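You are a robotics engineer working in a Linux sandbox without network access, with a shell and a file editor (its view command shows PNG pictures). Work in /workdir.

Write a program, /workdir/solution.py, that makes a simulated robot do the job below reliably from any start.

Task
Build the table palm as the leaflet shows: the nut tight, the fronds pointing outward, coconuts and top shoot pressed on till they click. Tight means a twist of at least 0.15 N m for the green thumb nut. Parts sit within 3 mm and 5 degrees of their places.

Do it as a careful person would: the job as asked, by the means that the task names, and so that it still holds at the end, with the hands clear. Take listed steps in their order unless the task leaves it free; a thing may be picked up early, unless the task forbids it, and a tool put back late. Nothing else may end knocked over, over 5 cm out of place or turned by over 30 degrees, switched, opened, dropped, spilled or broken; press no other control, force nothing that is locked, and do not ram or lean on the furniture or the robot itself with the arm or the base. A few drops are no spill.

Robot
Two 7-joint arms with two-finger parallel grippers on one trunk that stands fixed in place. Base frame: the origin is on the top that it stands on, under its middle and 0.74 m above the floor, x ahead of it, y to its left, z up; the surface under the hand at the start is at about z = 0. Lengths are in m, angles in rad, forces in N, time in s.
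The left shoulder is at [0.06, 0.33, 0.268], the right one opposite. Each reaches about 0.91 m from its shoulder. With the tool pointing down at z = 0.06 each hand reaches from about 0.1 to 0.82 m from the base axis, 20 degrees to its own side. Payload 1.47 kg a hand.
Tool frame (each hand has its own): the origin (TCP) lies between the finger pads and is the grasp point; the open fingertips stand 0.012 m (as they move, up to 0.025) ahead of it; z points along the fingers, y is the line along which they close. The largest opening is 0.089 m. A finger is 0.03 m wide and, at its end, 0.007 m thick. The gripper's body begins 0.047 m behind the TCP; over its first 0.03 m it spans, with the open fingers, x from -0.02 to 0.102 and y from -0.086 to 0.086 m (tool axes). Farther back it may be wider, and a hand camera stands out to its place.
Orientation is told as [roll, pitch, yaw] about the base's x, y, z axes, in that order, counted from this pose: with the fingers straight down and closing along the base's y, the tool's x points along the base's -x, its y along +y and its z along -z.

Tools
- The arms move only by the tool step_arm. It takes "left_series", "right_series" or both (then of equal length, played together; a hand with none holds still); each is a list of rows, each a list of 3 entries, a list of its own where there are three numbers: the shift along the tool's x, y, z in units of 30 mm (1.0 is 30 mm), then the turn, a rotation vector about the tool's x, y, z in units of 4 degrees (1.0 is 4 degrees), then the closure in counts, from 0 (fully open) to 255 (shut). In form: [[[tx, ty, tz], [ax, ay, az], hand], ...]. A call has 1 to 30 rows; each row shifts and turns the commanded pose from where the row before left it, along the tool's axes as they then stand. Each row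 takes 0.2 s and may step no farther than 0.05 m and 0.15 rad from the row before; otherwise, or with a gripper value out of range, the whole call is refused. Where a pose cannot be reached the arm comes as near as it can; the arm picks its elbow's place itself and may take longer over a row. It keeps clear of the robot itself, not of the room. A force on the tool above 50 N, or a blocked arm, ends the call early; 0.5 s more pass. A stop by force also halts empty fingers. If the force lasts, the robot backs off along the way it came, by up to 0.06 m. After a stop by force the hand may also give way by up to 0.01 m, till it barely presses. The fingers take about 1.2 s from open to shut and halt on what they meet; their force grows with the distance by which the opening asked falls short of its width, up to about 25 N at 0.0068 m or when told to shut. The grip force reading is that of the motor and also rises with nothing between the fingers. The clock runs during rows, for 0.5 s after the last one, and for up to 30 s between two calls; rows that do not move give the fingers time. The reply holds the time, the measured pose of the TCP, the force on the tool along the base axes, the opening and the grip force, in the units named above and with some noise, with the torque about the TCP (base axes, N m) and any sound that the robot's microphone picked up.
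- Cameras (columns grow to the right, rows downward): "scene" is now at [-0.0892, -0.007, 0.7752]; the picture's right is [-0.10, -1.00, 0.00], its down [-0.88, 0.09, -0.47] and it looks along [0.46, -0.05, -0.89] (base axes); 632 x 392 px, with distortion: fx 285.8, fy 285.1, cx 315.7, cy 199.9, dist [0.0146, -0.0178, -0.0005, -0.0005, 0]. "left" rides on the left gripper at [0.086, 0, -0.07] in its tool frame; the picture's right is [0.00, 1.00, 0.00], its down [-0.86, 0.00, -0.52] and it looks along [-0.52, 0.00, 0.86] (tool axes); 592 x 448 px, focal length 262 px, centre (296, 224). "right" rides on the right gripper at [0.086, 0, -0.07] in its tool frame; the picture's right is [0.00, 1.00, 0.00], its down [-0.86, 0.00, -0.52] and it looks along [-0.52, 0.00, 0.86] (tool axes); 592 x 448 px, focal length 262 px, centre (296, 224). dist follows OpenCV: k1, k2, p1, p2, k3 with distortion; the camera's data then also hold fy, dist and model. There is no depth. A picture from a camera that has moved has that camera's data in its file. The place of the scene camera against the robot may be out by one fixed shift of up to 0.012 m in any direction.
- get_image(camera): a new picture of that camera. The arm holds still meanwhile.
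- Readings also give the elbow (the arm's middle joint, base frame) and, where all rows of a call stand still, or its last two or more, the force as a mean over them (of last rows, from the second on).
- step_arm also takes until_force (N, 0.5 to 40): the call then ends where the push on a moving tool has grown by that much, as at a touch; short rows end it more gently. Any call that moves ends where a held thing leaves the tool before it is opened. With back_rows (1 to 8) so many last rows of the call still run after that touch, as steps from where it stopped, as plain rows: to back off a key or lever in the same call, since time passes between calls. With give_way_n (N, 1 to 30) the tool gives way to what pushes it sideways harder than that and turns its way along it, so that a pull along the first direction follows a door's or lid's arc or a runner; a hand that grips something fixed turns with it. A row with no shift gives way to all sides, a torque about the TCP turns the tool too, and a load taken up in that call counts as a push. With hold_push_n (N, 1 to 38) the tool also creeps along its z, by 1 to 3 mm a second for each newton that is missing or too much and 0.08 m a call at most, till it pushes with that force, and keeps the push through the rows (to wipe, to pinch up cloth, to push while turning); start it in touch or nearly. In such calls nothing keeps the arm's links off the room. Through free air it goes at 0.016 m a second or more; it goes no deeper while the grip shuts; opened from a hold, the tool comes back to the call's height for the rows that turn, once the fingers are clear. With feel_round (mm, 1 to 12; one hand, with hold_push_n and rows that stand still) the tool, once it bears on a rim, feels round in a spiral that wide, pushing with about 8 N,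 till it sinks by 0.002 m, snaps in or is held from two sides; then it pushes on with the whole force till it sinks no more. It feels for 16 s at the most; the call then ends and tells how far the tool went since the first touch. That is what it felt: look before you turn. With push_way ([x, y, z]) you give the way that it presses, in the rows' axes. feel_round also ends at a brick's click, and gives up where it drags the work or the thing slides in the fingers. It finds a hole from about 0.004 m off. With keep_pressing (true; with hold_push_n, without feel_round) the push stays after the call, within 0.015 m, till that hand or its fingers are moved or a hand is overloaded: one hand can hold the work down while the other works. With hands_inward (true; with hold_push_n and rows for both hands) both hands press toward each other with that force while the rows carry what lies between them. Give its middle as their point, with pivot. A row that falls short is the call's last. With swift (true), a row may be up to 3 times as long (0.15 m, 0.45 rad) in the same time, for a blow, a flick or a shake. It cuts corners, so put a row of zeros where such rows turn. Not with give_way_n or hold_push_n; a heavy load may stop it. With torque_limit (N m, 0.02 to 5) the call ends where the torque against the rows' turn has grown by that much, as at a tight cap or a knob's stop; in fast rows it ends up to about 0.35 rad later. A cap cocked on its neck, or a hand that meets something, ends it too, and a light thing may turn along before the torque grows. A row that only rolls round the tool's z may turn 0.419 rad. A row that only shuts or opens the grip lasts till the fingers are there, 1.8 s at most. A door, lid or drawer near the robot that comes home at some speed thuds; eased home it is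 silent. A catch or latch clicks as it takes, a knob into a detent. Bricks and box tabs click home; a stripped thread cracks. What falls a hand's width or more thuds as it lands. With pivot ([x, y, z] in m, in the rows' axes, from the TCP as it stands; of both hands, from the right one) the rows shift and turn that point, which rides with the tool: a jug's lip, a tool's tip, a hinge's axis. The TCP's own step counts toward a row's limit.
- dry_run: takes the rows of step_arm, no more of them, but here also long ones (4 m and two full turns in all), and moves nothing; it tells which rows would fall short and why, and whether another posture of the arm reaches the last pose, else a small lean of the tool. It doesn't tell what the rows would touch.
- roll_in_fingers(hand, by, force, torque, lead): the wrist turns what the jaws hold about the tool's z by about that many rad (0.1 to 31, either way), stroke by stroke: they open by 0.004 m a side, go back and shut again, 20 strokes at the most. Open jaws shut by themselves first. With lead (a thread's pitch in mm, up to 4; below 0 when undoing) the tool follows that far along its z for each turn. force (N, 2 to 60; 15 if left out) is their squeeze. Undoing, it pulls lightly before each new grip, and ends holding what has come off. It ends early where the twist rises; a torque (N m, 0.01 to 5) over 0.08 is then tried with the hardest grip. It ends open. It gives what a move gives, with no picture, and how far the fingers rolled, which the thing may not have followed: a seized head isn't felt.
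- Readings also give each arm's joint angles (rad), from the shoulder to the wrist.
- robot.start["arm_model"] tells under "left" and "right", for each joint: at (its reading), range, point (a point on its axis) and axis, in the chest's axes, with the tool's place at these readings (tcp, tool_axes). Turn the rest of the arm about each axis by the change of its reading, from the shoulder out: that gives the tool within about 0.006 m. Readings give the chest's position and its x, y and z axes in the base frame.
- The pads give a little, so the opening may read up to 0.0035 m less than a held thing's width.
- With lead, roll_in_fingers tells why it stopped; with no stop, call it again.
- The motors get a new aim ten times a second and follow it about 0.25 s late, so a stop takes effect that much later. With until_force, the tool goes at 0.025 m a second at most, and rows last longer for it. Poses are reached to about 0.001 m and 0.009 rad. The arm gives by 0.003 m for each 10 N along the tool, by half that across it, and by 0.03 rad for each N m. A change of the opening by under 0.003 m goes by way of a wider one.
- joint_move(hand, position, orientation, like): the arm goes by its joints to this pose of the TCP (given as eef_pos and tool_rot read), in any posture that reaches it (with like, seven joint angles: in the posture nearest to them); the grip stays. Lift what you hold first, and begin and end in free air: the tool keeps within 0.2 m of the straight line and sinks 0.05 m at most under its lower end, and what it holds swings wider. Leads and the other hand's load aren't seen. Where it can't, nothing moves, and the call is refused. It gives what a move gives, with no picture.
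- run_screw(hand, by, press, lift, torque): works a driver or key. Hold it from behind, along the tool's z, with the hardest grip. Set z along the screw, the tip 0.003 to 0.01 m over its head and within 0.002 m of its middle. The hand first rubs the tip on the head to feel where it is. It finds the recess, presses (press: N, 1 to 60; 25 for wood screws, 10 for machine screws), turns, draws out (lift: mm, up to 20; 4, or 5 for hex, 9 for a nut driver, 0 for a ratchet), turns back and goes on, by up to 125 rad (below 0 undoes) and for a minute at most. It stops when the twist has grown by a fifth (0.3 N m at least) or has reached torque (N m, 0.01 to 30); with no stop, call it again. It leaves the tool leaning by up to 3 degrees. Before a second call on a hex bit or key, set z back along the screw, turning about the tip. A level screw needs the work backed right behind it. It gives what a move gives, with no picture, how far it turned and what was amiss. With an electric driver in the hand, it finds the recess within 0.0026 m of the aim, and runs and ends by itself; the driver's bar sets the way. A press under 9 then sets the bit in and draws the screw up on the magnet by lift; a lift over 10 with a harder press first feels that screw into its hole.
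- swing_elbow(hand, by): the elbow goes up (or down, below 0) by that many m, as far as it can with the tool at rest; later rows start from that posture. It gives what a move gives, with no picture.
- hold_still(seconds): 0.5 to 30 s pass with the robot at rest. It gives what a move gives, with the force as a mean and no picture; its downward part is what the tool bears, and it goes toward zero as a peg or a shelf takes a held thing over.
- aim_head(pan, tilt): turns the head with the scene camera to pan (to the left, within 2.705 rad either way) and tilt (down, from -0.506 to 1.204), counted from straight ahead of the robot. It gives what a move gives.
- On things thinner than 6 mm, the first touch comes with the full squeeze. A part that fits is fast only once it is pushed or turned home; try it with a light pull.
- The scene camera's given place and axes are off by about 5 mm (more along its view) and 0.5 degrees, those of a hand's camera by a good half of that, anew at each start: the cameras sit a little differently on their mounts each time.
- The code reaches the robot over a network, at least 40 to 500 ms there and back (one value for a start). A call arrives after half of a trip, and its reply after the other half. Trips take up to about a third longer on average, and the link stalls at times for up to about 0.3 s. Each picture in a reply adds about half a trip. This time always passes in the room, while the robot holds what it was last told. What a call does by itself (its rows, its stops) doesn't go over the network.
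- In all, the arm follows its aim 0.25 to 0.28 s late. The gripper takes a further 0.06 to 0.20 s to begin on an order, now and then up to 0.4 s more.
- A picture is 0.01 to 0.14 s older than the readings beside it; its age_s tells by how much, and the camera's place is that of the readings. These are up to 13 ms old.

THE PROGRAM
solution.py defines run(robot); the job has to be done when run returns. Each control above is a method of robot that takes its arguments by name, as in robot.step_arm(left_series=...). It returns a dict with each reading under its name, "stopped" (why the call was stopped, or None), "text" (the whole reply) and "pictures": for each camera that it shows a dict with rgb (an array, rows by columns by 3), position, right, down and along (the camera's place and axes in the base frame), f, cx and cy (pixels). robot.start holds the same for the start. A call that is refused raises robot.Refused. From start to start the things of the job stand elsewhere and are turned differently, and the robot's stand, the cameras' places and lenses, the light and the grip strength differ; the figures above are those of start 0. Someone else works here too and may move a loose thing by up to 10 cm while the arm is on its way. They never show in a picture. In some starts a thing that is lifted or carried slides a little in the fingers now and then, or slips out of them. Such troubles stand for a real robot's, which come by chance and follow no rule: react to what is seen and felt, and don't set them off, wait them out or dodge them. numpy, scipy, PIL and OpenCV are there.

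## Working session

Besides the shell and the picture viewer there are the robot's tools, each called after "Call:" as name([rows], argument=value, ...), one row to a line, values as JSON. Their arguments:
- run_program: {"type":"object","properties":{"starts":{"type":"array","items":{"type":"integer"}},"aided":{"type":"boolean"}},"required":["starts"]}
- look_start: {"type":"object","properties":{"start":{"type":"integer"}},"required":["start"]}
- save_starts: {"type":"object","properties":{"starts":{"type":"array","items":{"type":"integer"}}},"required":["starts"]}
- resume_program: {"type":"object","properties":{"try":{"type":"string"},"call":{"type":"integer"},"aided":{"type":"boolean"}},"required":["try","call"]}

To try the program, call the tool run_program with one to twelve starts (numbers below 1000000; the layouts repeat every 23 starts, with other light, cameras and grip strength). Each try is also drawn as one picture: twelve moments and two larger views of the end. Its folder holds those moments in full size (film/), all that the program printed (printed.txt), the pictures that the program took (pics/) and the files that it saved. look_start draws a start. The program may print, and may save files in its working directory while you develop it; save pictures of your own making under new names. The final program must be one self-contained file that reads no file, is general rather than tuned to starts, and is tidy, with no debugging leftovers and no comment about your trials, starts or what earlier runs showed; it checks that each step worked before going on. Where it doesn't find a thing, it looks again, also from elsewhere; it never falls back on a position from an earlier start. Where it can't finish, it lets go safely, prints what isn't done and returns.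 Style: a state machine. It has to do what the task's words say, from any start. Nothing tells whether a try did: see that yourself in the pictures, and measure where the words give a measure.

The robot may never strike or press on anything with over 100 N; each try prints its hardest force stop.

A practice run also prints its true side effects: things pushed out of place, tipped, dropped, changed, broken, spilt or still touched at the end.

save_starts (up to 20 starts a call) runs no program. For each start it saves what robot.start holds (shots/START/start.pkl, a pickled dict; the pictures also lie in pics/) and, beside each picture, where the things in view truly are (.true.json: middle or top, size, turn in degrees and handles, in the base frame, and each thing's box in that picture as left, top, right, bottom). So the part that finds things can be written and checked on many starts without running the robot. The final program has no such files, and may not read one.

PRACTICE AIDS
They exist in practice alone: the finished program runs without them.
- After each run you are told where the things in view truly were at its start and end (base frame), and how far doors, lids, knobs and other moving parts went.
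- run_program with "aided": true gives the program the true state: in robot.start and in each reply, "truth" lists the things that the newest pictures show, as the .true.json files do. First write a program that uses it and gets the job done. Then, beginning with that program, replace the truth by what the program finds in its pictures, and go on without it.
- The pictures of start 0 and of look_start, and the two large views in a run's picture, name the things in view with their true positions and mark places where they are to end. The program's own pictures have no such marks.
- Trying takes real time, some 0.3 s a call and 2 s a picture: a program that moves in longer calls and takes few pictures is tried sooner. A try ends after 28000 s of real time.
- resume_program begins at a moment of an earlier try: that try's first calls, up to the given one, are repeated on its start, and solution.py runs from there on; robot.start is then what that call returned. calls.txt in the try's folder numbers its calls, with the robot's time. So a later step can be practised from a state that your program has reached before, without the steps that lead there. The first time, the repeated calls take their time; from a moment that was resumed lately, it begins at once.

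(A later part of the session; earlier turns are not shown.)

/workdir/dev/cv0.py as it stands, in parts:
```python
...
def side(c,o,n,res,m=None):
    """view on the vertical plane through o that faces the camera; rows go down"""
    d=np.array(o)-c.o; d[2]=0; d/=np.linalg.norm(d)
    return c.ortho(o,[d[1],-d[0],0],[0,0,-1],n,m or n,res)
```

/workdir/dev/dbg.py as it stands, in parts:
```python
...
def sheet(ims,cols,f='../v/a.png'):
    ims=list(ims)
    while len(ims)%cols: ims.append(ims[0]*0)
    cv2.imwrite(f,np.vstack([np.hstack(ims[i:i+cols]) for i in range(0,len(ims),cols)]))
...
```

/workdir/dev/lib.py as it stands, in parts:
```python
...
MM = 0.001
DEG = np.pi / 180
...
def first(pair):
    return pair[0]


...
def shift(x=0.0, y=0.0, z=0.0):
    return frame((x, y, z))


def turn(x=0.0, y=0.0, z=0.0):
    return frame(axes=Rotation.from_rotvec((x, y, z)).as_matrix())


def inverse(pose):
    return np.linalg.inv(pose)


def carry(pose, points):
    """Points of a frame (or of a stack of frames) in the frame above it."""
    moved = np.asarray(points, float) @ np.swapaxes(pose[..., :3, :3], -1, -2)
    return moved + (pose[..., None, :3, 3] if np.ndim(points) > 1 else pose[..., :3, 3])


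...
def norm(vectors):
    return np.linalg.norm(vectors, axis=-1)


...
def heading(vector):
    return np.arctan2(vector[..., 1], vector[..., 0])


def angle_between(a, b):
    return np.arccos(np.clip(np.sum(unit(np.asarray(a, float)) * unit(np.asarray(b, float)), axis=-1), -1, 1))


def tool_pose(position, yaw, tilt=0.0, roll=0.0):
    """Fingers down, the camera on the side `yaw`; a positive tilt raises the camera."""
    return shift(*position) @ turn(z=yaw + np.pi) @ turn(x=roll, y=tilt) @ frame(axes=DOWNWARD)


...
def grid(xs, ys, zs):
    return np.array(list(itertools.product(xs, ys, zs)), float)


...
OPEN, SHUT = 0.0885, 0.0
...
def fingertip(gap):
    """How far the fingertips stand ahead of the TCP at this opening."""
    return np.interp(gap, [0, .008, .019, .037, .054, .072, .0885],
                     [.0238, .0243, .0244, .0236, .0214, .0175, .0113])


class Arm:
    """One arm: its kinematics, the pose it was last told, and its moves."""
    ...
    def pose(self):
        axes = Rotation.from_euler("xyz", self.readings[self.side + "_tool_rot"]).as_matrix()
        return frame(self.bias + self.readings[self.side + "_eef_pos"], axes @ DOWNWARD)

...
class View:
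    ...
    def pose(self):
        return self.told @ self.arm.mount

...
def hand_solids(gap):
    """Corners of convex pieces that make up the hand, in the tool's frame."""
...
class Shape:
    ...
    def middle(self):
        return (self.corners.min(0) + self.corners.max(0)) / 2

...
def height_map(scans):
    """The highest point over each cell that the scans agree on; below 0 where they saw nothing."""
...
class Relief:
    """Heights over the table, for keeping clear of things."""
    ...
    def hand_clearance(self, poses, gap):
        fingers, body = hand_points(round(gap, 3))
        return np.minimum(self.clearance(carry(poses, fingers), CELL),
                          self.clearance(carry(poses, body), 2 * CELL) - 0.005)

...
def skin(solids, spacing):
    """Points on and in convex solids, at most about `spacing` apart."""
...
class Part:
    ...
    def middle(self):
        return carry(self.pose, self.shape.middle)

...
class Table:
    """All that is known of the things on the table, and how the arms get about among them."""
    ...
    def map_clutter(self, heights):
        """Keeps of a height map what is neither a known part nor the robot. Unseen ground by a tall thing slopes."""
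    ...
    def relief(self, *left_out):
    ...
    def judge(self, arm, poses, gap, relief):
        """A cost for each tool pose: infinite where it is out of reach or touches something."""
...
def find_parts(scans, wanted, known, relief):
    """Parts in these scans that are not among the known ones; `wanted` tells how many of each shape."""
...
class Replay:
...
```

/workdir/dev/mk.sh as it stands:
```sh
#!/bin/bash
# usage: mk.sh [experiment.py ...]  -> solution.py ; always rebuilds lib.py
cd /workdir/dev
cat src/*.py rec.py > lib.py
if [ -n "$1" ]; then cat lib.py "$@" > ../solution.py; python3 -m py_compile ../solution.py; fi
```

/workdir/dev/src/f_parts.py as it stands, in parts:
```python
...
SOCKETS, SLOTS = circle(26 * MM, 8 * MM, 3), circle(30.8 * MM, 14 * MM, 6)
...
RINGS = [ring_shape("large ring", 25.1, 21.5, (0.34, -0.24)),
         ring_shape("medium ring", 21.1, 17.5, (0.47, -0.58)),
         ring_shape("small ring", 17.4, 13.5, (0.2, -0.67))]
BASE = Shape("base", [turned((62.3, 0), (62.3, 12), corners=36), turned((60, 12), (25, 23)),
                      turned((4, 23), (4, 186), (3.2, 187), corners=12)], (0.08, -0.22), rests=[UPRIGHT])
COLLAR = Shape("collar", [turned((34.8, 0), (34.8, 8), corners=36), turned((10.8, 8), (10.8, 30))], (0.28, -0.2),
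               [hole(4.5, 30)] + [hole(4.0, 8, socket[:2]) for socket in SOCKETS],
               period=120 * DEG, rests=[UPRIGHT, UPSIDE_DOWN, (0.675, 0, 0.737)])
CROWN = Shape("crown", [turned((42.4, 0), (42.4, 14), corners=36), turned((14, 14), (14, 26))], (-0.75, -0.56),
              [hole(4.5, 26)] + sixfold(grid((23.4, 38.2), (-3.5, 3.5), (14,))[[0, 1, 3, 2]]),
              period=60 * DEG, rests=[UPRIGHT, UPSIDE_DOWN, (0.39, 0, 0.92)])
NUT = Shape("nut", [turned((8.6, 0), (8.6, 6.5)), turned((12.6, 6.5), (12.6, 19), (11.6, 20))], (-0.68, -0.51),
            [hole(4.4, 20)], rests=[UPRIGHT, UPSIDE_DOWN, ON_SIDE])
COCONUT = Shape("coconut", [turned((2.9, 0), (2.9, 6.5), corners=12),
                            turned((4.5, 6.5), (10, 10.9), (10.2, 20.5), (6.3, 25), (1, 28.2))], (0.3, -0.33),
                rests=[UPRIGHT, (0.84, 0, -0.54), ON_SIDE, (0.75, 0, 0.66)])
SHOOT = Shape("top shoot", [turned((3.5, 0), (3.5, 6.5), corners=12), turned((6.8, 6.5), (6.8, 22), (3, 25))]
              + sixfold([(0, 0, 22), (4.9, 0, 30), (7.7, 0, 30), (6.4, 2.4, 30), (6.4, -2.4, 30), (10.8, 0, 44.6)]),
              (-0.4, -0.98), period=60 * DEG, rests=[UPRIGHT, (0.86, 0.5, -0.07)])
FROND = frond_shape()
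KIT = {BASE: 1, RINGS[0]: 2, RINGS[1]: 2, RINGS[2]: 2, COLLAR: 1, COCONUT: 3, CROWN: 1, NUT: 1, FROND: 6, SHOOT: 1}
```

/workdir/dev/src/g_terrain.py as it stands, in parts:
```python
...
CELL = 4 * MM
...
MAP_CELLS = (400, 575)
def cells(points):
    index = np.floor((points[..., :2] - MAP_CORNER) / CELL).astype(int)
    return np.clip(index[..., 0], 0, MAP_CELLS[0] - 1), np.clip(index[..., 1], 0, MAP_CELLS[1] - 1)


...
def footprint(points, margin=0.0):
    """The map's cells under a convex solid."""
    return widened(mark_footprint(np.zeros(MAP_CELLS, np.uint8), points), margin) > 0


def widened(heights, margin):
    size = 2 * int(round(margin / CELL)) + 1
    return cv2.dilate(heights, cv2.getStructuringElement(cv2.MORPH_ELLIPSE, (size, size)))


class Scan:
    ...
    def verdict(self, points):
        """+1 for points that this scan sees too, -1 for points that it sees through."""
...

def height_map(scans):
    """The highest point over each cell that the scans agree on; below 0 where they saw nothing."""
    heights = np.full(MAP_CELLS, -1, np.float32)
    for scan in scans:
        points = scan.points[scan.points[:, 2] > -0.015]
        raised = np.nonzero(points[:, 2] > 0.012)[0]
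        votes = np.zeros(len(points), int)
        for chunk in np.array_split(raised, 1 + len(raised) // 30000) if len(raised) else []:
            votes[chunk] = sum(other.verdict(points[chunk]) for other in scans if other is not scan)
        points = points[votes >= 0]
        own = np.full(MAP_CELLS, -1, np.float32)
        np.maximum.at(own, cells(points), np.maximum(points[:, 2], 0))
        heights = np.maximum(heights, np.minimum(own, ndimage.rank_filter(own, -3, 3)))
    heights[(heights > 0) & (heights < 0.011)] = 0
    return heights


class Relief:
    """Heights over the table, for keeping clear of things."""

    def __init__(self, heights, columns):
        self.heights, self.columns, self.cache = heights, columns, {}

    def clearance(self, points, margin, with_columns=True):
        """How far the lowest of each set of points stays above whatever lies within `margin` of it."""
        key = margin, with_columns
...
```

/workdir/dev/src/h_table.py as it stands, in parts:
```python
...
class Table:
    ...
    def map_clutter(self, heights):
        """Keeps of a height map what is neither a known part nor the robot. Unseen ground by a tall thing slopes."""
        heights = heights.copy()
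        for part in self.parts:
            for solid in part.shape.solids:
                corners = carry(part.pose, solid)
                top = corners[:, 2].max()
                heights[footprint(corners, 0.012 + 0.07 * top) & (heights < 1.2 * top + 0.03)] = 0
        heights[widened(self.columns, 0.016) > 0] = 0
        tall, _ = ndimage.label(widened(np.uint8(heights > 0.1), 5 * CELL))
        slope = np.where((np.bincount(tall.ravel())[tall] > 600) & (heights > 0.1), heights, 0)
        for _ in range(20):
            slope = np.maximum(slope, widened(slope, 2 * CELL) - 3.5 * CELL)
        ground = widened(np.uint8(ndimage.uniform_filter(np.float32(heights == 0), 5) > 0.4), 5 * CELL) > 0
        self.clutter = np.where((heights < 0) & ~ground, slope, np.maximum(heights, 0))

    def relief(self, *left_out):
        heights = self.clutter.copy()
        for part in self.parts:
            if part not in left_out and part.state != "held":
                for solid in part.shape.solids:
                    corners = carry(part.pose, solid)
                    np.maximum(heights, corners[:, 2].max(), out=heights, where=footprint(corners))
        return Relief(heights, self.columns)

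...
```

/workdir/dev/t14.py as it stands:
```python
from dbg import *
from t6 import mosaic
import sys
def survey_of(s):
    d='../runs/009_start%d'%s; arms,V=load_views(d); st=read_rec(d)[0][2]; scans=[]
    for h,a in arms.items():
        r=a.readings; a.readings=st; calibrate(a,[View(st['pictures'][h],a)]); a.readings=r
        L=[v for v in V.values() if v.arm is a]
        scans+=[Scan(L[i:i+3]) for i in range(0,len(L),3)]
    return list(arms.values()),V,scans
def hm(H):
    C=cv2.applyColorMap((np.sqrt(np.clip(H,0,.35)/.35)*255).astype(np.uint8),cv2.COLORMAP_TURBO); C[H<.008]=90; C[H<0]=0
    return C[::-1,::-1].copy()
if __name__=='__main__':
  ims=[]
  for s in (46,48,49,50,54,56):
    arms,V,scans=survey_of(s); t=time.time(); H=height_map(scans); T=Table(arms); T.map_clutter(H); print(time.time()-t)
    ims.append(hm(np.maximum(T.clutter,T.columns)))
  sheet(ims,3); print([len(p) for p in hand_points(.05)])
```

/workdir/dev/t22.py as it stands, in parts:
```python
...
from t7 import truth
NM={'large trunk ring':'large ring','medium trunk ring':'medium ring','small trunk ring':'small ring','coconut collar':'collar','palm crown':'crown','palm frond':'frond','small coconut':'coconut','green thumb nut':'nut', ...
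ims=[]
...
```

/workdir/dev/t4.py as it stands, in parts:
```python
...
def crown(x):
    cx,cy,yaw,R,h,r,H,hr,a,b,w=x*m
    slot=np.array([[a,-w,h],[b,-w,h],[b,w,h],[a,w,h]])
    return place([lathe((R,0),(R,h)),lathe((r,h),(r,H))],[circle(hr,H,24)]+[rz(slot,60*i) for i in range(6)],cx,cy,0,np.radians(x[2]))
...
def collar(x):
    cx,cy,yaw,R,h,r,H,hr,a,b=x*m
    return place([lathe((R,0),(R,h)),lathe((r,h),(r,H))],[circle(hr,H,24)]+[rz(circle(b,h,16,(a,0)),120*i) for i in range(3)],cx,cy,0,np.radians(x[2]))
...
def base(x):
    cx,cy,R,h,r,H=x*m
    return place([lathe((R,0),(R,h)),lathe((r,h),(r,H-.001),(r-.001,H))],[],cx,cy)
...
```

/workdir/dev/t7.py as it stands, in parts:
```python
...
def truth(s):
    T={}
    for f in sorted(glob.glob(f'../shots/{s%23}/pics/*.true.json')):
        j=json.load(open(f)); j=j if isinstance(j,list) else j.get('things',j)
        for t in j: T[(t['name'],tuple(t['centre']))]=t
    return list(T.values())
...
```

View /workdir/v/a.png

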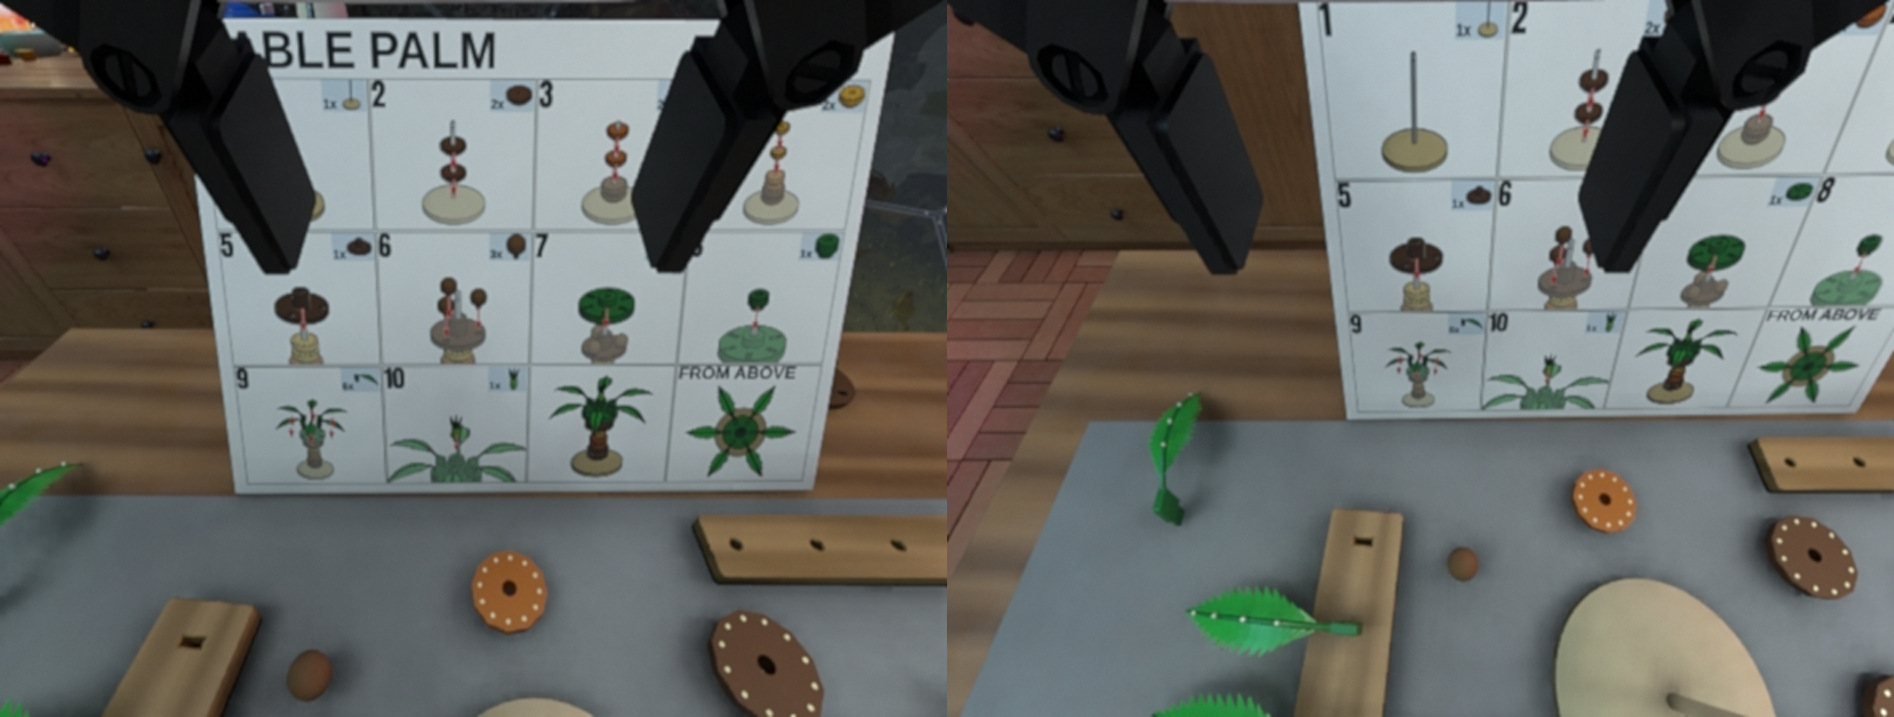

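```bash
cd /workdir/dev; cat > src/j_plan.py <<'E'

# ---------------------------------------------------------------- choosing how to take and mount a part

@dataclass(frozen=True)
class Grip:
    """Where the fingers close on a shape (mm, degrees): about `centre`, along the y axis as turned by `axes`.

    `floor` is the height in the shape's frame that they stay above; `slides` move them along the tool's x."""
    centre: tuple
    width: float
    floor: float
    tilts: tuple
    slides: tuple = (0,)
    spin_step: float = 15
    depth: float = 6
    axes: tuple = (0, 0, 0)


ANY_TILT = tuple(range(-180, 180, 10))
MOUNTING = {
    **{ring: Grip((0, 0, 8), width, 1.8, (-25, -28, -31), (4, 7), 30) for ring, width in zip(RINGS, (50.2, 42.2, 34.8))},
    COLLAR: Grip((0, 0, 20), 21.6, 11, (0, -12, 12, 24), depth=8),
    CROWN: Grip((0, 0, 21), 28, 15.8, (0, -10, 10), (-4, 0, 4)),
    NUT: Grip((0, 0, 13), 25.2, 3, (0,), depth=8),
    COCONUT: Grip((0, 0, 16), 20.4, 8.8, tuple(range(-30, 61, 10)), (-7, 0, 7)),
    SHOOT: Grip((0, 0, 14), 13.6, 8.5, tuple(range(-30, 61, 10)), (-7, 0, 7)),
    FROND: Grip((2, 0, 23), 5.6, 14.5, tuple(range(-15, 16, 5)), (-2.5, 0, 2.5), 180, 7)}


@dataclass(eq=False)
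class Hold:
    """A pose of the tool in a part's frame, with the opening it closes to and the one it comes with."""
    pose: np.ndarray
    width: float
    cost: float
    family: tuple
    opening: float = 0.0


def holds(part, grip):
    """The ways to apply a grip to a part as it lies, the fingertips as deep as the table and the part allow."""
    found, width = [], grip.width * MM
    tip = fingertip(width)
    corners = grid((-0.0155, 0.0155), (-width / 2 - 0.007, width / 2 + 0.007), (0,))
    origin = shift(*np.multiply(grip.centre, MM)) @ turn(*np.multiply(grip.axes, DEG))
    for spun, tilt in itertools.product(np.arange(0, 360, grip.spin_step), grip.tilts):
        centred = origin @ tool_pose((0, 0, 0), spun * DEG, tilt * DEG)
        world = part.pose @ centred
        if part.state == "loose" and (world[2, 2] > -0.4 or abs(world[2, 1]) > 0.45):
            continue
        for slide in grip.slides:
            ends = corners - (slide * MM, 0, 0)
            depth = min(grip.depth * MM, (carry(world, ends)[:, 2].min() - 1.8 * MM) / max(-world[2, 2], 1e-3))
            if centred[2, 2] < 0:
                depth = min(depth, (carry(centred, ends)[:, 2].min() - grip.floor * MM) / -centred[2, 2])
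            if depth > 1.4 * MM:
                cost = 0.25 * (grip.depth - depth / MM) + 0.03 * abs(slide) + 1.2 * (1 + world[2, 2]) + 3 * abs(world[2, 1])
                family = (tilt, slide, spun if grip.spin_step == 180 else 0)
                found.append(Hold(centred @ shift(-slide * MM, 0, depth - tip), width, cost, family))
    return found


@lru_cache(maxsize=None)
def hand_faces(gap):
    return [np.unique(ConvexHull(solid).equations.round(6), axis=0) for solid in hand_solids(gap)]


@lru_cache(maxsize=None)
def shape_points(shape):
    return skin(shape.solids, 2.5 * MM)


def hand_distance(tool, gap, points, rise=0.0):
    """About how near the hand comes to these points, at this pose and while it rises straight from it."""
    points = points[norm(points - tool[:3, 3]) < 0.25]
    local = carry(inverse(tool), points)
    nearest = 1.0
    for solid, faces in zip(hand_solids(round(gap, 4)), hand_faces(round(gap, 4))):
        for height in np.arange(0, rise + 1e-6, 6 * MM):
            moved = local - height * tool[2, :3]
            moved = moved[((moved > solid.min(0) - 0.01) & (moved < solid.max(0) + 0.01)).all(1)]
            nearest = (moved @ faces[:, :3].T + faces[:, 3]).max(1).min(initial=nearest)
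    return nearest


def points_of(parts):
    return np.vstack([np.zeros((0, 3))] + [carry(part.pose, shape_points(part.shape)) for part in parts])


@dataclass(eq=False)
class Plan:
    cost: float
    part: Part
    arm: Arm
    hold: Hold
    seat: np.ndarray


class Planner:
    """Finds an arm, a hold and a place that go together for one part."""

    def __init__(self, table, part):
        self.table, self.part = table, part
        self.others = [other for other in table.parts if other is not part]
        self.points = points_of(self.others)
        self.ground = Relief(table.clutter, table.columns)

    def opening(self, arm, pose, hold, widest=14 * MM):
        """The widest opening with which the hand can come down on the part at `pose`, or 0."""
        tool, own = pose @ hold.pose, carry(pose, shape_points(self.part.shape))
        if hand_distance(tool, hold.width + 1.2 * MM, own) > 0:
            for play in (widest, 7 * MM):
                gap = min(hold.width + play, OPEN)
                if (self.ground.hand_clearance(tool[None], gap)[0] > 0 and hand_distance(tool, gap, own, 0.05) > 1 * MM
                        and hand_distance(tool, gap, self.points, 0.06) > 1.2 * MM):
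                    return gap
        return 0.0

    def takes(self, arm, grip, part):
        """Yields the holds by which an arm can take the part, with their costs: the best of each family, best first."""
        options = holds(part, grip)
        if not options:
            return
        tools = part.pose @ np.array([hold.pose for hold in options])
        costs = self.table.judge(arm, tools, options[0].width + 7 * MM, self.ground) + [hold.cost for hold in options]
        served = set()
        for index in np.argsort(costs)[:np.isfinite(costs).sum()]:
            hold = options[index]
            if hold.family not in served:
                hold.opening = self.opening(arm, part.pose, hold)
                if hold.opening:
                    served.add(hold.family)
                    yield costs[index] + 0.8 * (hold.opening < hold.width + 10 * MM), hold

    def seat_for(self, arm, hold, seats):
        """The seat at which an arm best mounts a part that it holds so, and the cost."""
        tools = seats @ hold.pose
        costs = self.table.judge(arm, tools, hold.width + 7 * MM, self.ground)
        costs += self.table.judge(arm, shift(z=ROD_TOP + 0.02 - seats[0][2, 3]) @ tools, hold.width, self.ground)
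        costs = costs / 2 + 1.5 * (1 + tools[:, 2, 2])
        for index in np.argsort(costs)[:np.isfinite(costs).sum()]:
            room = min(hand_distance(tools[index], hold.width + play, self.points, 0.03) for play in (0, 7 * MM))
            if room > 1.5 * MM:
                return costs[index] + 0.4 * max(4 - room / MM, 0), seats[index]
        return np.inf, None

    def direct(self, seats, part=None):
        """Plans for taking the part and mounting it with the same hold, best first."""
        part, plans = part or self.part, []
        for arm in self.table.arms:
            for cost, hold in self.takes(arm, MOUNTING[part.shape], part):
                if plans and cost > min(plan.cost for plan in plans):
                    break
                more, seat = self.seat_for(arm, hold, seats)
                if seat is not None:
                    plans.append(Plan(cost + more, part, arm, hold, seat))
        return sorted(plans, key=lambda plan: plan.cost)
E
cat >> src/f_parts.py <<'E'
ROD_TOP = 0.187
E
./mk.sh; cat > t25.py <<'E'
from t14 import *
import pickle
for s in map(int,sys.argv[1:]):
    arms,V,scans=survey_of(s); T=Table(arms); H=height_map(scans); T.map_clutter(H)
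    T.parts=find_parts(scans,KIT,[],T.relief())
    for p in T.parts: p.pose[2,3]-=carry(p.pose,p.shape.corners)[:,2].min()*(p.shape is not FROND or p.pose[2,2]<.99)
    T.map_clutter(H)
    pickle.dump(([(p.shape.name,p.pose) for p in T.parts],T.clutter),open('/tmp/lay%d.pkl'%s,'wb'))
E
cat > t26.py <<'E'
from t14 import *
SH={k.name:k for k in KIT}
def load(s):
    rb=Replay('../runs/009_start%d'%s); T=Table([Arm(rb,h) for h in ('left','right')])
    P,T.clutter=pickle.load(open('/tmp/lay%d.pkl'%s,'rb')); T.parts=[Part(SH[n],p) for n,p in P]; return T
if __name__=='__main__':
  for s in map(int,sys.argv[1:]):
    T=load(s); base=[p for p in T.parts if p.shape is BASE][0]; base.state='built'; B=shift(*base.pose[:2,3]); out=[]; t=time.time()
    yaws=np.array([turn(z=a*DEG) for a in range(0,360,15)]); z=.023; used=[]
    for shape in [RINGS[0]]*2+[RINGS[1]]*2+[RINGS[2]]*2+[COLLAR]+[COCONUT]*3+[CROWN,NUT]+[FROND]*6+[SHOOT]:
        if shape is COCONUT: seats=[collar@shift(*k)@shift(z=-.0065)@y for k in SOCKETS for y in yaws]
        elif shape is FROND: seats=[crown@turn(z=heading(k))@shift(.0308,0,.014-.0122) for k in SLOTS]
        else: seats=B@shift(z=z-.0065*(shape is SHOOT))@yaws
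        seats=np.array([q for q in seats if all(norm(q[:3,3]-u)>.005 for u in used)])
        loose=[p for p in T.parts if p.shape is shape and p.state=='loose']
        if not loose: continue
        plans=sorted([q for p in loose for q in Planner(T,p).direct(seats)],key=lambda q:q.cost)
        if plans: q=plans[0]; p=q.part; seat=q.seat; out.append('%s %s%.1f %s'%(shape.name[:2],q.arm.side[0],q.cost,'%d/%d'%q.hold.family[:2]+'n'*int(q.hold.opening<q.hold.width+.01)))
        else: p=loose[0]; seat=seats[0]; out.append('%s NONE %s t%d'%(shape.name.upper(),(p.middle[:2]*1000).round(),angle_between(p.pose[:3,2],(0,0,1))/DEG))
        p.pose=seat; p.state='built'; used.append(seat[:3,3])
        if shape is COLLAR: collar=seat
        if shape is CROWN: crown=seat
        z+={COLLAR:.03,CROWN:.026,NUT:.02,COCONUT:0,FROND:0}.get(shape,.016)
    print(s,'%.0fs'%(time.time()-t),B[:2,3],' | '.join(out))
E
(python3 t25.py 46 48 49 60 & python3 t25.py 50 54 56 68; wait); (python3 t26.py 46 48 49 60 & python3 t26.py 50 54 56 68; wait)
```

```text
46 31s [ 0.3179 -0.0305] la r2.2 -28/7 | LARGE RING NONE [ 393. -153.] t0 | me r2.3 -31/7 | MEDIUM RING NONE [432. -21.] t0 | SMALL RING NONE [ 329. -262.] t0 | SMALL RING NONE [215.  88.] t0 | co r0.4 0/0 | co l1.1 -10/7 | co r3.6 40/-7 | COCONUT NONE [389.  83.] t0 | cr l1.3 10/0 | NUT NONE [ 237. -140.] t0 | fr r1.3 0/-2n | fr r2.0 5/0n | fr r3.1 -15/2n | FROND NONE [309. 206.] t2 | FROND NONE [134.  -3.] t12 | FROND NONE [110. 132.] t156 | TOP SHOOT NONE [ 378. -260.] t0
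48 29s [0.4861 0.2477] la l2.2 -28/7 | la r2.2 -28/7 | MEDIUM RING NONE [171. -69.] t0 | MEDIUM RING NONE [221. 241.] t0 | SMALL RING NONE [582. 327.] t0 | SMALL RING NONE [278. 199.] t0 | co l0.0 0/0 | co l3.1 -30/7n | COCONUT NONE [553. 170.] t0 | COCONUT NONE [621. 298.] t0 | cr r1.0 10/0 | NUT NONE [392. 143.] t0 | fr l0.4 0/0 | fr l1.0 -10/2 | fr l1.5 0/-2n | fr l1.8 15/-2 | FROND NONE [894. 324.] t11 | FROND NONE [643. 445.] t1 | TOP SHOOT NONE [440. 119.] t0
49 18s [0.3192 0.4687] LARGE RING NONE [374. 172.] t0 | LARGE RING NONE [378. 309.] t0 | MEDIUM RING NONE [426. 478.] t0 | MEDIUM RING NONE [428. 404.] t0 | SMALL RING NONE [286. 191.] t0 | SMALL RING NONE [113. 191.] t0 | co l3.2 24/0 | co l4.9 40/-7n | COCONUT NONE [202. 538.] t0 | COCONUT NONE [457. 529.] t0 | cr l0.6 0/0 | NUT NONE [228. 596.] t0 | fr l0.7 0/0 | fr l0.8 -5/-2 | fr l1.4 -10/0 | fr l2.5 -15/0n | FROND NONE [366. 835.] t11 | FROND NONE [357. 617.] t67 | TOP SHOOT NONE [521. 130.] t0
60 35s [0.3184 0.1691] la r2.3 -28/7 | la r2.1 -31/7 | MEDIUM RING NONE [287. -77.] t0 | MEDIUM RING NONE [212. 301.] t0 | SMALL RING NONE [305.  23.] t0 | SMALL RING NONE [ 280. -159.] t0 | co r0.1 0/0 | co l2.3 -20/0n | COCONUT NONE [369.  54.] t0 | COCONUT NONE [381. -39.] t0 | cr l0.3 0/0 | NUT NONE [422. 207.] t0 | fr l0.6 0/0 | fr l0.8 0/2 | fr l1.4 0/0n | fr r2.4 -15/2n | fr l2.6 -10/2 | FROND NONE [338. 379.] t67 | TOP SHOOT NONE [ 576. -215.] t0
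50 50s [0.4901 0.2481] la r2.7 -28/7 | LARGE RING NONE [331.  99.] t0 | me r2.2 -28/7 | me l4.0 -31/7n | SMALL RING NONE [410. 135.] t0 | SMALL RING NONE [308. 321.] t0 | co l0.5 0/0 | co l0.6 0/0 | co l1.3 -10/0 | co l3.1 40/-7 | cr r1.2 10/0 | NUT NONE [377. 301.] t0 | fr l0.5 0/0 | fr l0.9 5/0 | fr l1.4 0/0n | fr l1.5 0/0n | fr l1.7 -5/0n | fr l1.7 15/0 | TOP SHOOT NONE [269. -40.] t0
54 34s [ 0.2701 -0.0787] la r2.4 -28/7 | LARGE RING NONE [137. -72.] t0 | MEDIUM RING NONE [ 293. -178.] t0 | MEDIUM RING NONE [ 205. -278.] t0 | SMALL RING NONE [ 407. -470.] t0 | SMALL RING NONE [ 114. -160.] t0 | co r0.9 -12/0 | co l2.2 20/0n | COCONUT NONE [371.  69.] t0 | COCONUT NONE [  14. -170.] t131 | CROWN NONE [  97. -444.] t0 | NUT NONE [ 387. -118.] t0 | fr r0.9 -5/0 | fr r1.0 -10/-2 | fr r1.0 5/0 | fr r1.5 0/0n | FROND NONE [272. 186.] t1 | FROND NONE [415. 181.] t3 | TOP SHOOT NONE [ 329. -318.] t0
56 46s [0.488  0.2464] la l2.6 -28/7 | LARGE RING NONE [285.  36.] t0 | MEDIUM RING NONE [363. 125.] t0 | MEDIUM RING NONE [ 89. 110.] t0 | SMALL RING NONE [459. 111.] t0 | SMALL RING NONE [274. 183.] t0 | co r0.9 12/0 | co r0.8 10/0 | co l1.8 -20/0 | COCONUT NONE [353.  25.] t0 | cr l1.0 0/0 | NUT NONE [497. 529.] t0 | fr l0.6 0/-2 | fr l0.6 0/0 | fr l0.9 5/0 | FROND NONE [838. 387.] t12 | FROND NONE [576. 172.] t11 | FROND NONE [591. 302.] t11 | TOP SHOOT NONE [338.  66.] t85
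68 13s [ 0.3207 -0.0317] la l2.3 -31/7 | la r2.2 -28/7 | me r2.5 -31/7 | MEDIUM RING NONE [114.  34.] t0 | SMALL RING NONE [148. -39.] t0 | SMALL RING NONE [ 259. -247.] t0 | co l0.1 0/0 | COCONUT NONE [ 392. -127.] t0 | COCONUT NONE [ 274. -158.] t0 | COCONUT NONE [ 387. -229.] t0 | cr l1.2 10/0 | NUT NONE [445.  87.] t0 | fr l0.7 0/0 | fr r1.3 0/0n | fr r1.8 10/0 | FROND NONE [390. 239.] t2 | FROND NONE [239. 237.] t1 | FROND NONE [444. 289.] t156 | TOP SHOOT NONE [ 221. -119.] t0
```

```bash
cd /workdir/dev; cat > t27.py <<'E'
from t26 import *
T=load(46); base=[p for p in T.parts if p.shape is BASE][0]; B=shift(*base.pose[:2,3])
yaws=np.array([turn(z=a*DEG) for a in range(0,360,15)])
for p in T.parts:
    if p.shape not in (NUT,SHOOT,RINGS[2],COCONUT): continue
    P=Planner(T,p); H=holds(p,MOUNTING[p.shape]); print(p.shape.name,len(H),p.pose[2,3])
    if not H: continue
    tools=p.pose@np.array([h.pose for h in H])
    for a in T.arms:
        c=T.judge(a,tools,H[0].width+.007,P.ground); k=c.argmin(); h=H[k]; own=carry(p.pose,shape_points(p.shape)); tool=tools[k]
        print('   ',a.side,'clear',(P.ground.hand_clearance(tools,H[0].width+.007)>.0005).sum(),'ok',np.isfinite(c).sum(),h.family,np.array([hand_distance(tool,h.width+.0012,own),hand_distance(tool,h.width+.014,own,.05),hand_distance(tool,h.width+.014,P.points,.06)])*1000)
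ims=[]
for s in (46,49,56):
    T=load(s); im=hm(np.maximum(T.clutter,T.columns)); m=np.any([p.footprint for p in T.parts],0)[::-1,::-1]; im[m&(cv2.erode(np.uint8(m),np.ones((3,3)))==0)]=255; ims.append(cv2.resize(im[60:330,40:460],None,fx=1.8,fy=1.8,interpolation=0))
sheet(ims,2)
E
python3 t27.py
```

```text
small ring 36 -0.00038956736115099947
    left clear 0 ok 0 (-25, 7, 0) [ 0.6     6.9906 15.5127]
    right clear 0 ok 0 (-25, 7, 0) [ 0.6     6.9906 15.5127]
small ring 36 -0.000378008018024113
    left clear 0 ok 0 (-25, 7, 0) [   0.6       6.9814 1000.    ]
    right clear 0 ok 0 (-25, 7, 0) [   0.6       6.9814 1000.    ]
nut 24 2.778644126924019e-06
    left clear 0 ok 0 (0, 0, 0) [   0.6       6.9968 1000.    ]
    right clear 0 ok 0 (0, 0, 0) [   0.6       6.9968 1000.    ]
coconut 384 2.256314944964165e-06
    left clear 1 ok 0 (-30, 7, 0) [   0.6       6.9968 1000.    ]
    right clear 1 ok 1 (40, -7, 0) [   0.6       6.9911 1000.    ]
coconut 384 5.21506420295202e-07
    left clear 13 ok 13 (-20, 7, 0) [   0.6       6.9979 1000.    ]
    right clear 13 ok 3 (-30, 7, 0) [   0.6       6.9978 1000.    ]
coconut 384 8.140357898780287e-07
    left clear 0 ok 0 (-30, 7, 0) [   0.6       6.9989 1000.    ]
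    right clear 0 ok 0 (-30, 7, 0) [   0.6       6.9989 1000.    ]
top shoot 312 8.457223601011205e-06
    left clear 254 ok 214 (0, -7, 0) [-2.1254  3.2889  8.324 ]
    right clear 254 ok 232 (-20, 7, 0) [-1.9531  4.3869  9.8201]
```

View /workdir/v/a.png

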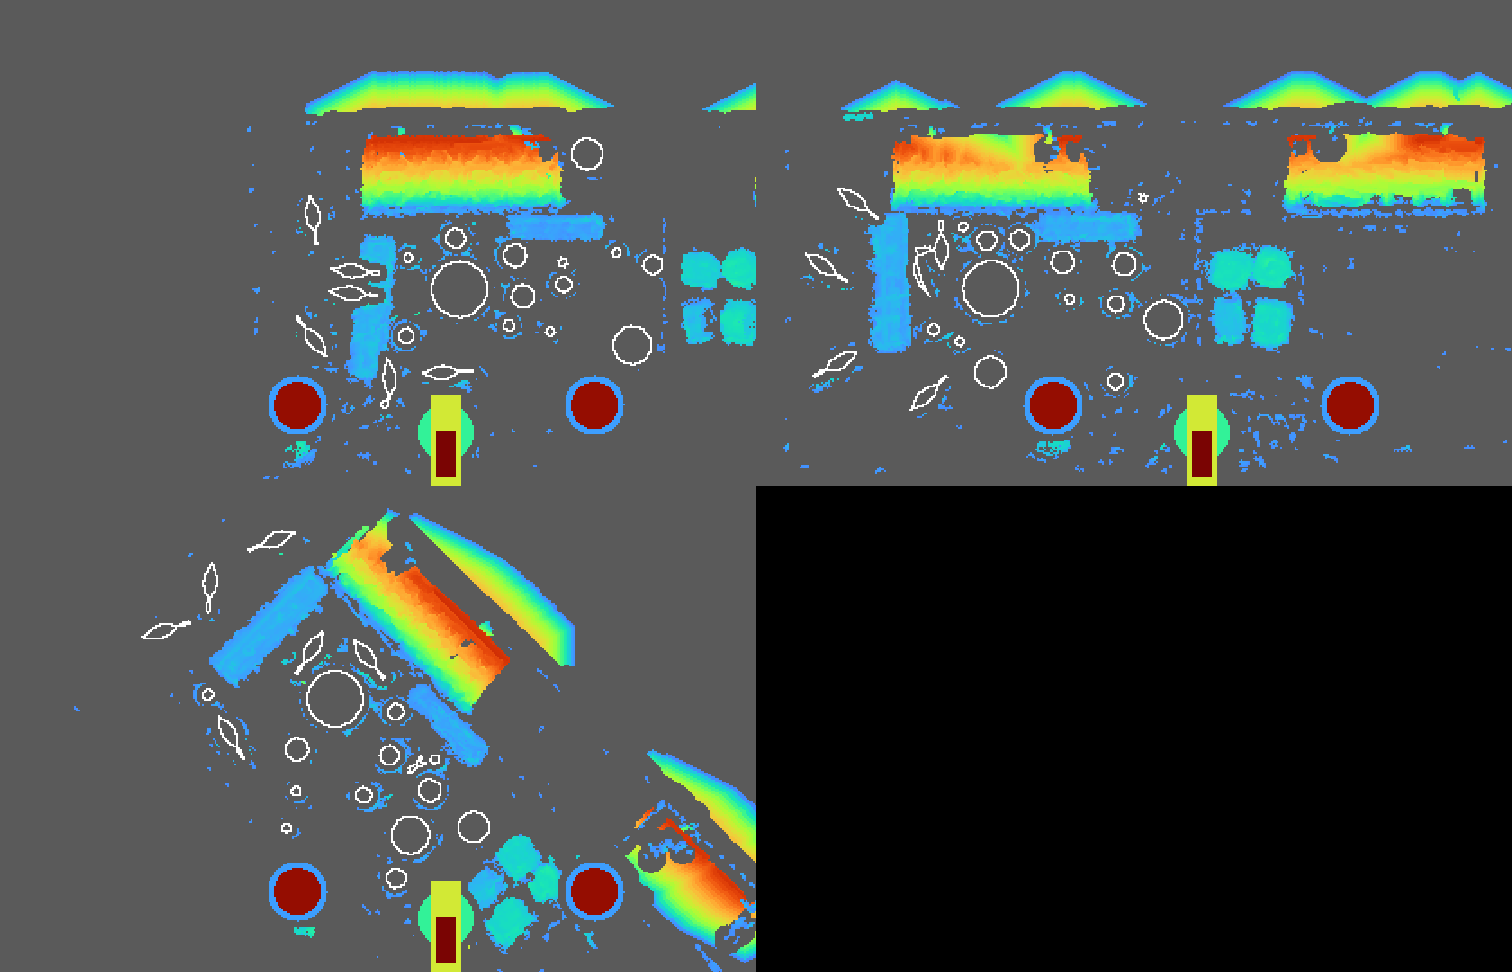

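```bash
cd /workdir/dev; python3 - <<'E'
from t7 import *
print([t for t in truth(13) if t['name'] in('top shoot','green thumb nut')])
s=open('src/g_terrain.py').read()
a=s.index('def height_map'); b=s.index('class Relief')
s=s[:a]+'''def narrowed(heights, margin):
    return -widened(-heights, margin)


def height_map(scans):
    """The height over each cell that the scans agree on. Low things come out too wide from them and are trimmed."""
    layers = np.full((len(scans),) + MAP_CELLS, np.nan, np.float32)
    for layer, scan in zip(layers, scans):
        points = scan.points[scan.points[:, 2] > -0.015]
        raised = np.nonzero(points[:, 2] > 0.012)[0]
        votes = np.zeros(len(points), int)
        for chunk in np.array_split(raised, 1 + len(raised) // 30000) if len(raised) else []:
            votes[chunk] = sum(other.verdict(points[chunk]) for other in scans if other is not scan)
        points = points[votes >= 0]
        own = np.full(MAP_CELLS, -1, np.float32)
        np.maximum.at(own, cells(points), np.maximum(points[:, 2] - scan.level, 0))
        own = np.minimum(own, ndimage.rank_filter(own, -3, 3))
        layer[own >= 0] = own[own >= 0]
    seen = np.isfinite(layers).any(0)
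    highest, usual = np.zeros((2,) + MAP_CELLS, np.float32)
    highest[seen], usual[seen] = np.nanmax(layers[:, seen], 0), np.nanmedian(layers[:, seen], 0)
    usual = np.where(seen, usual, narrowed(widened(usual, 4 * CELL), 4 * CELL))
    low = narrowed(cv2.medianBlur(np.minimum(usual, 0.06), 5), 2 * CELL)
    return np.where(highest > 0.06, highest, low * (low > 0.009))


'''+s[b:]
open('src/g_terrain.py','w').write(s)
s=open('src/h_table.py').read()
a=s.index('        heights[widened(self.columns, 0.016)'); b=s.index('    def relief(')
s=s[:a]+'''        heights[widened(self.columns, 0.016) > 0] = 0
        patches, _ = ndimage.label(heights > 0, np.ones((3, 3)))
        heights[np.bincount(patches.ravel())[patches] < 14] = 0
        tall = np.where(heights > 0.06, heights, 0)
        self.clutter = np.maximum(heights, narrowed(widened(tall, 0.04), 0.04))

'''+s[b:]
s=s.replace("Keeps of a height map what is neither a known part nor the robot. Unseen ground by a tall thing slopes.","Keeps of a height map what is neither a known part nor the robot.")
s=s.replace("footprint(corners, 0.012 + 0.07 * top)","footprint(corners, 0.014 + 0.1 * top)")
open('src/h_table.py','w').write(s)
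E
./mk.sh; (python3 t25.py 46 48 49 60 & python3 t25.py 50 54 56 68; wait); cat > t28.py <<'E'
from t26 import *
ims=[]
for s in (46,49,56,48):
    T=load(s); im=hm(np.maximum(T.clutter,T.columns)); m=np.any([p.footprint for p in T.parts],0)[::-1,::-1]; im[m&(cv2.erode(np.uint8(m),np.ones((3,3)))==0)]=255; ims.append(cv2.resize(im[60:330,40:460],None,fx=1.8,fy=1.8,interpolation=0))
    h=T.clutter[(T.clutter>0)&(T.clutter<.024)]; print(np.quantile(h,[.1,.5,.9]))
sheet(ims,2)
E
python3 t28.py
```

```text
[{'name': 'green thumb nut', 'centre': [0.464, 0.359, 0.01], 'size': [0.025, 0.025, 0.02], 'yaw': 160.0, 'tilt': 0, 'foot_top_z': [0.0, 0.02], 'box': [330, 125, 339, 134]}, {'name': 'top shoot', 'centre': [0.432, 0.308, 0.022], 'size': [0.021, 0.019, 0.045], 'yaw': -77.0, 'tilt': 0, 'foot_top_z': [0.0, 0.045], 'box': [341, 136, 348, 148]}]
[0.0099 0.0138 0.0187]
[0.01   0.0134 0.0194]
[0.0094 0.0134 0.0185]
[0.0098 0.0126 0.0184]
```

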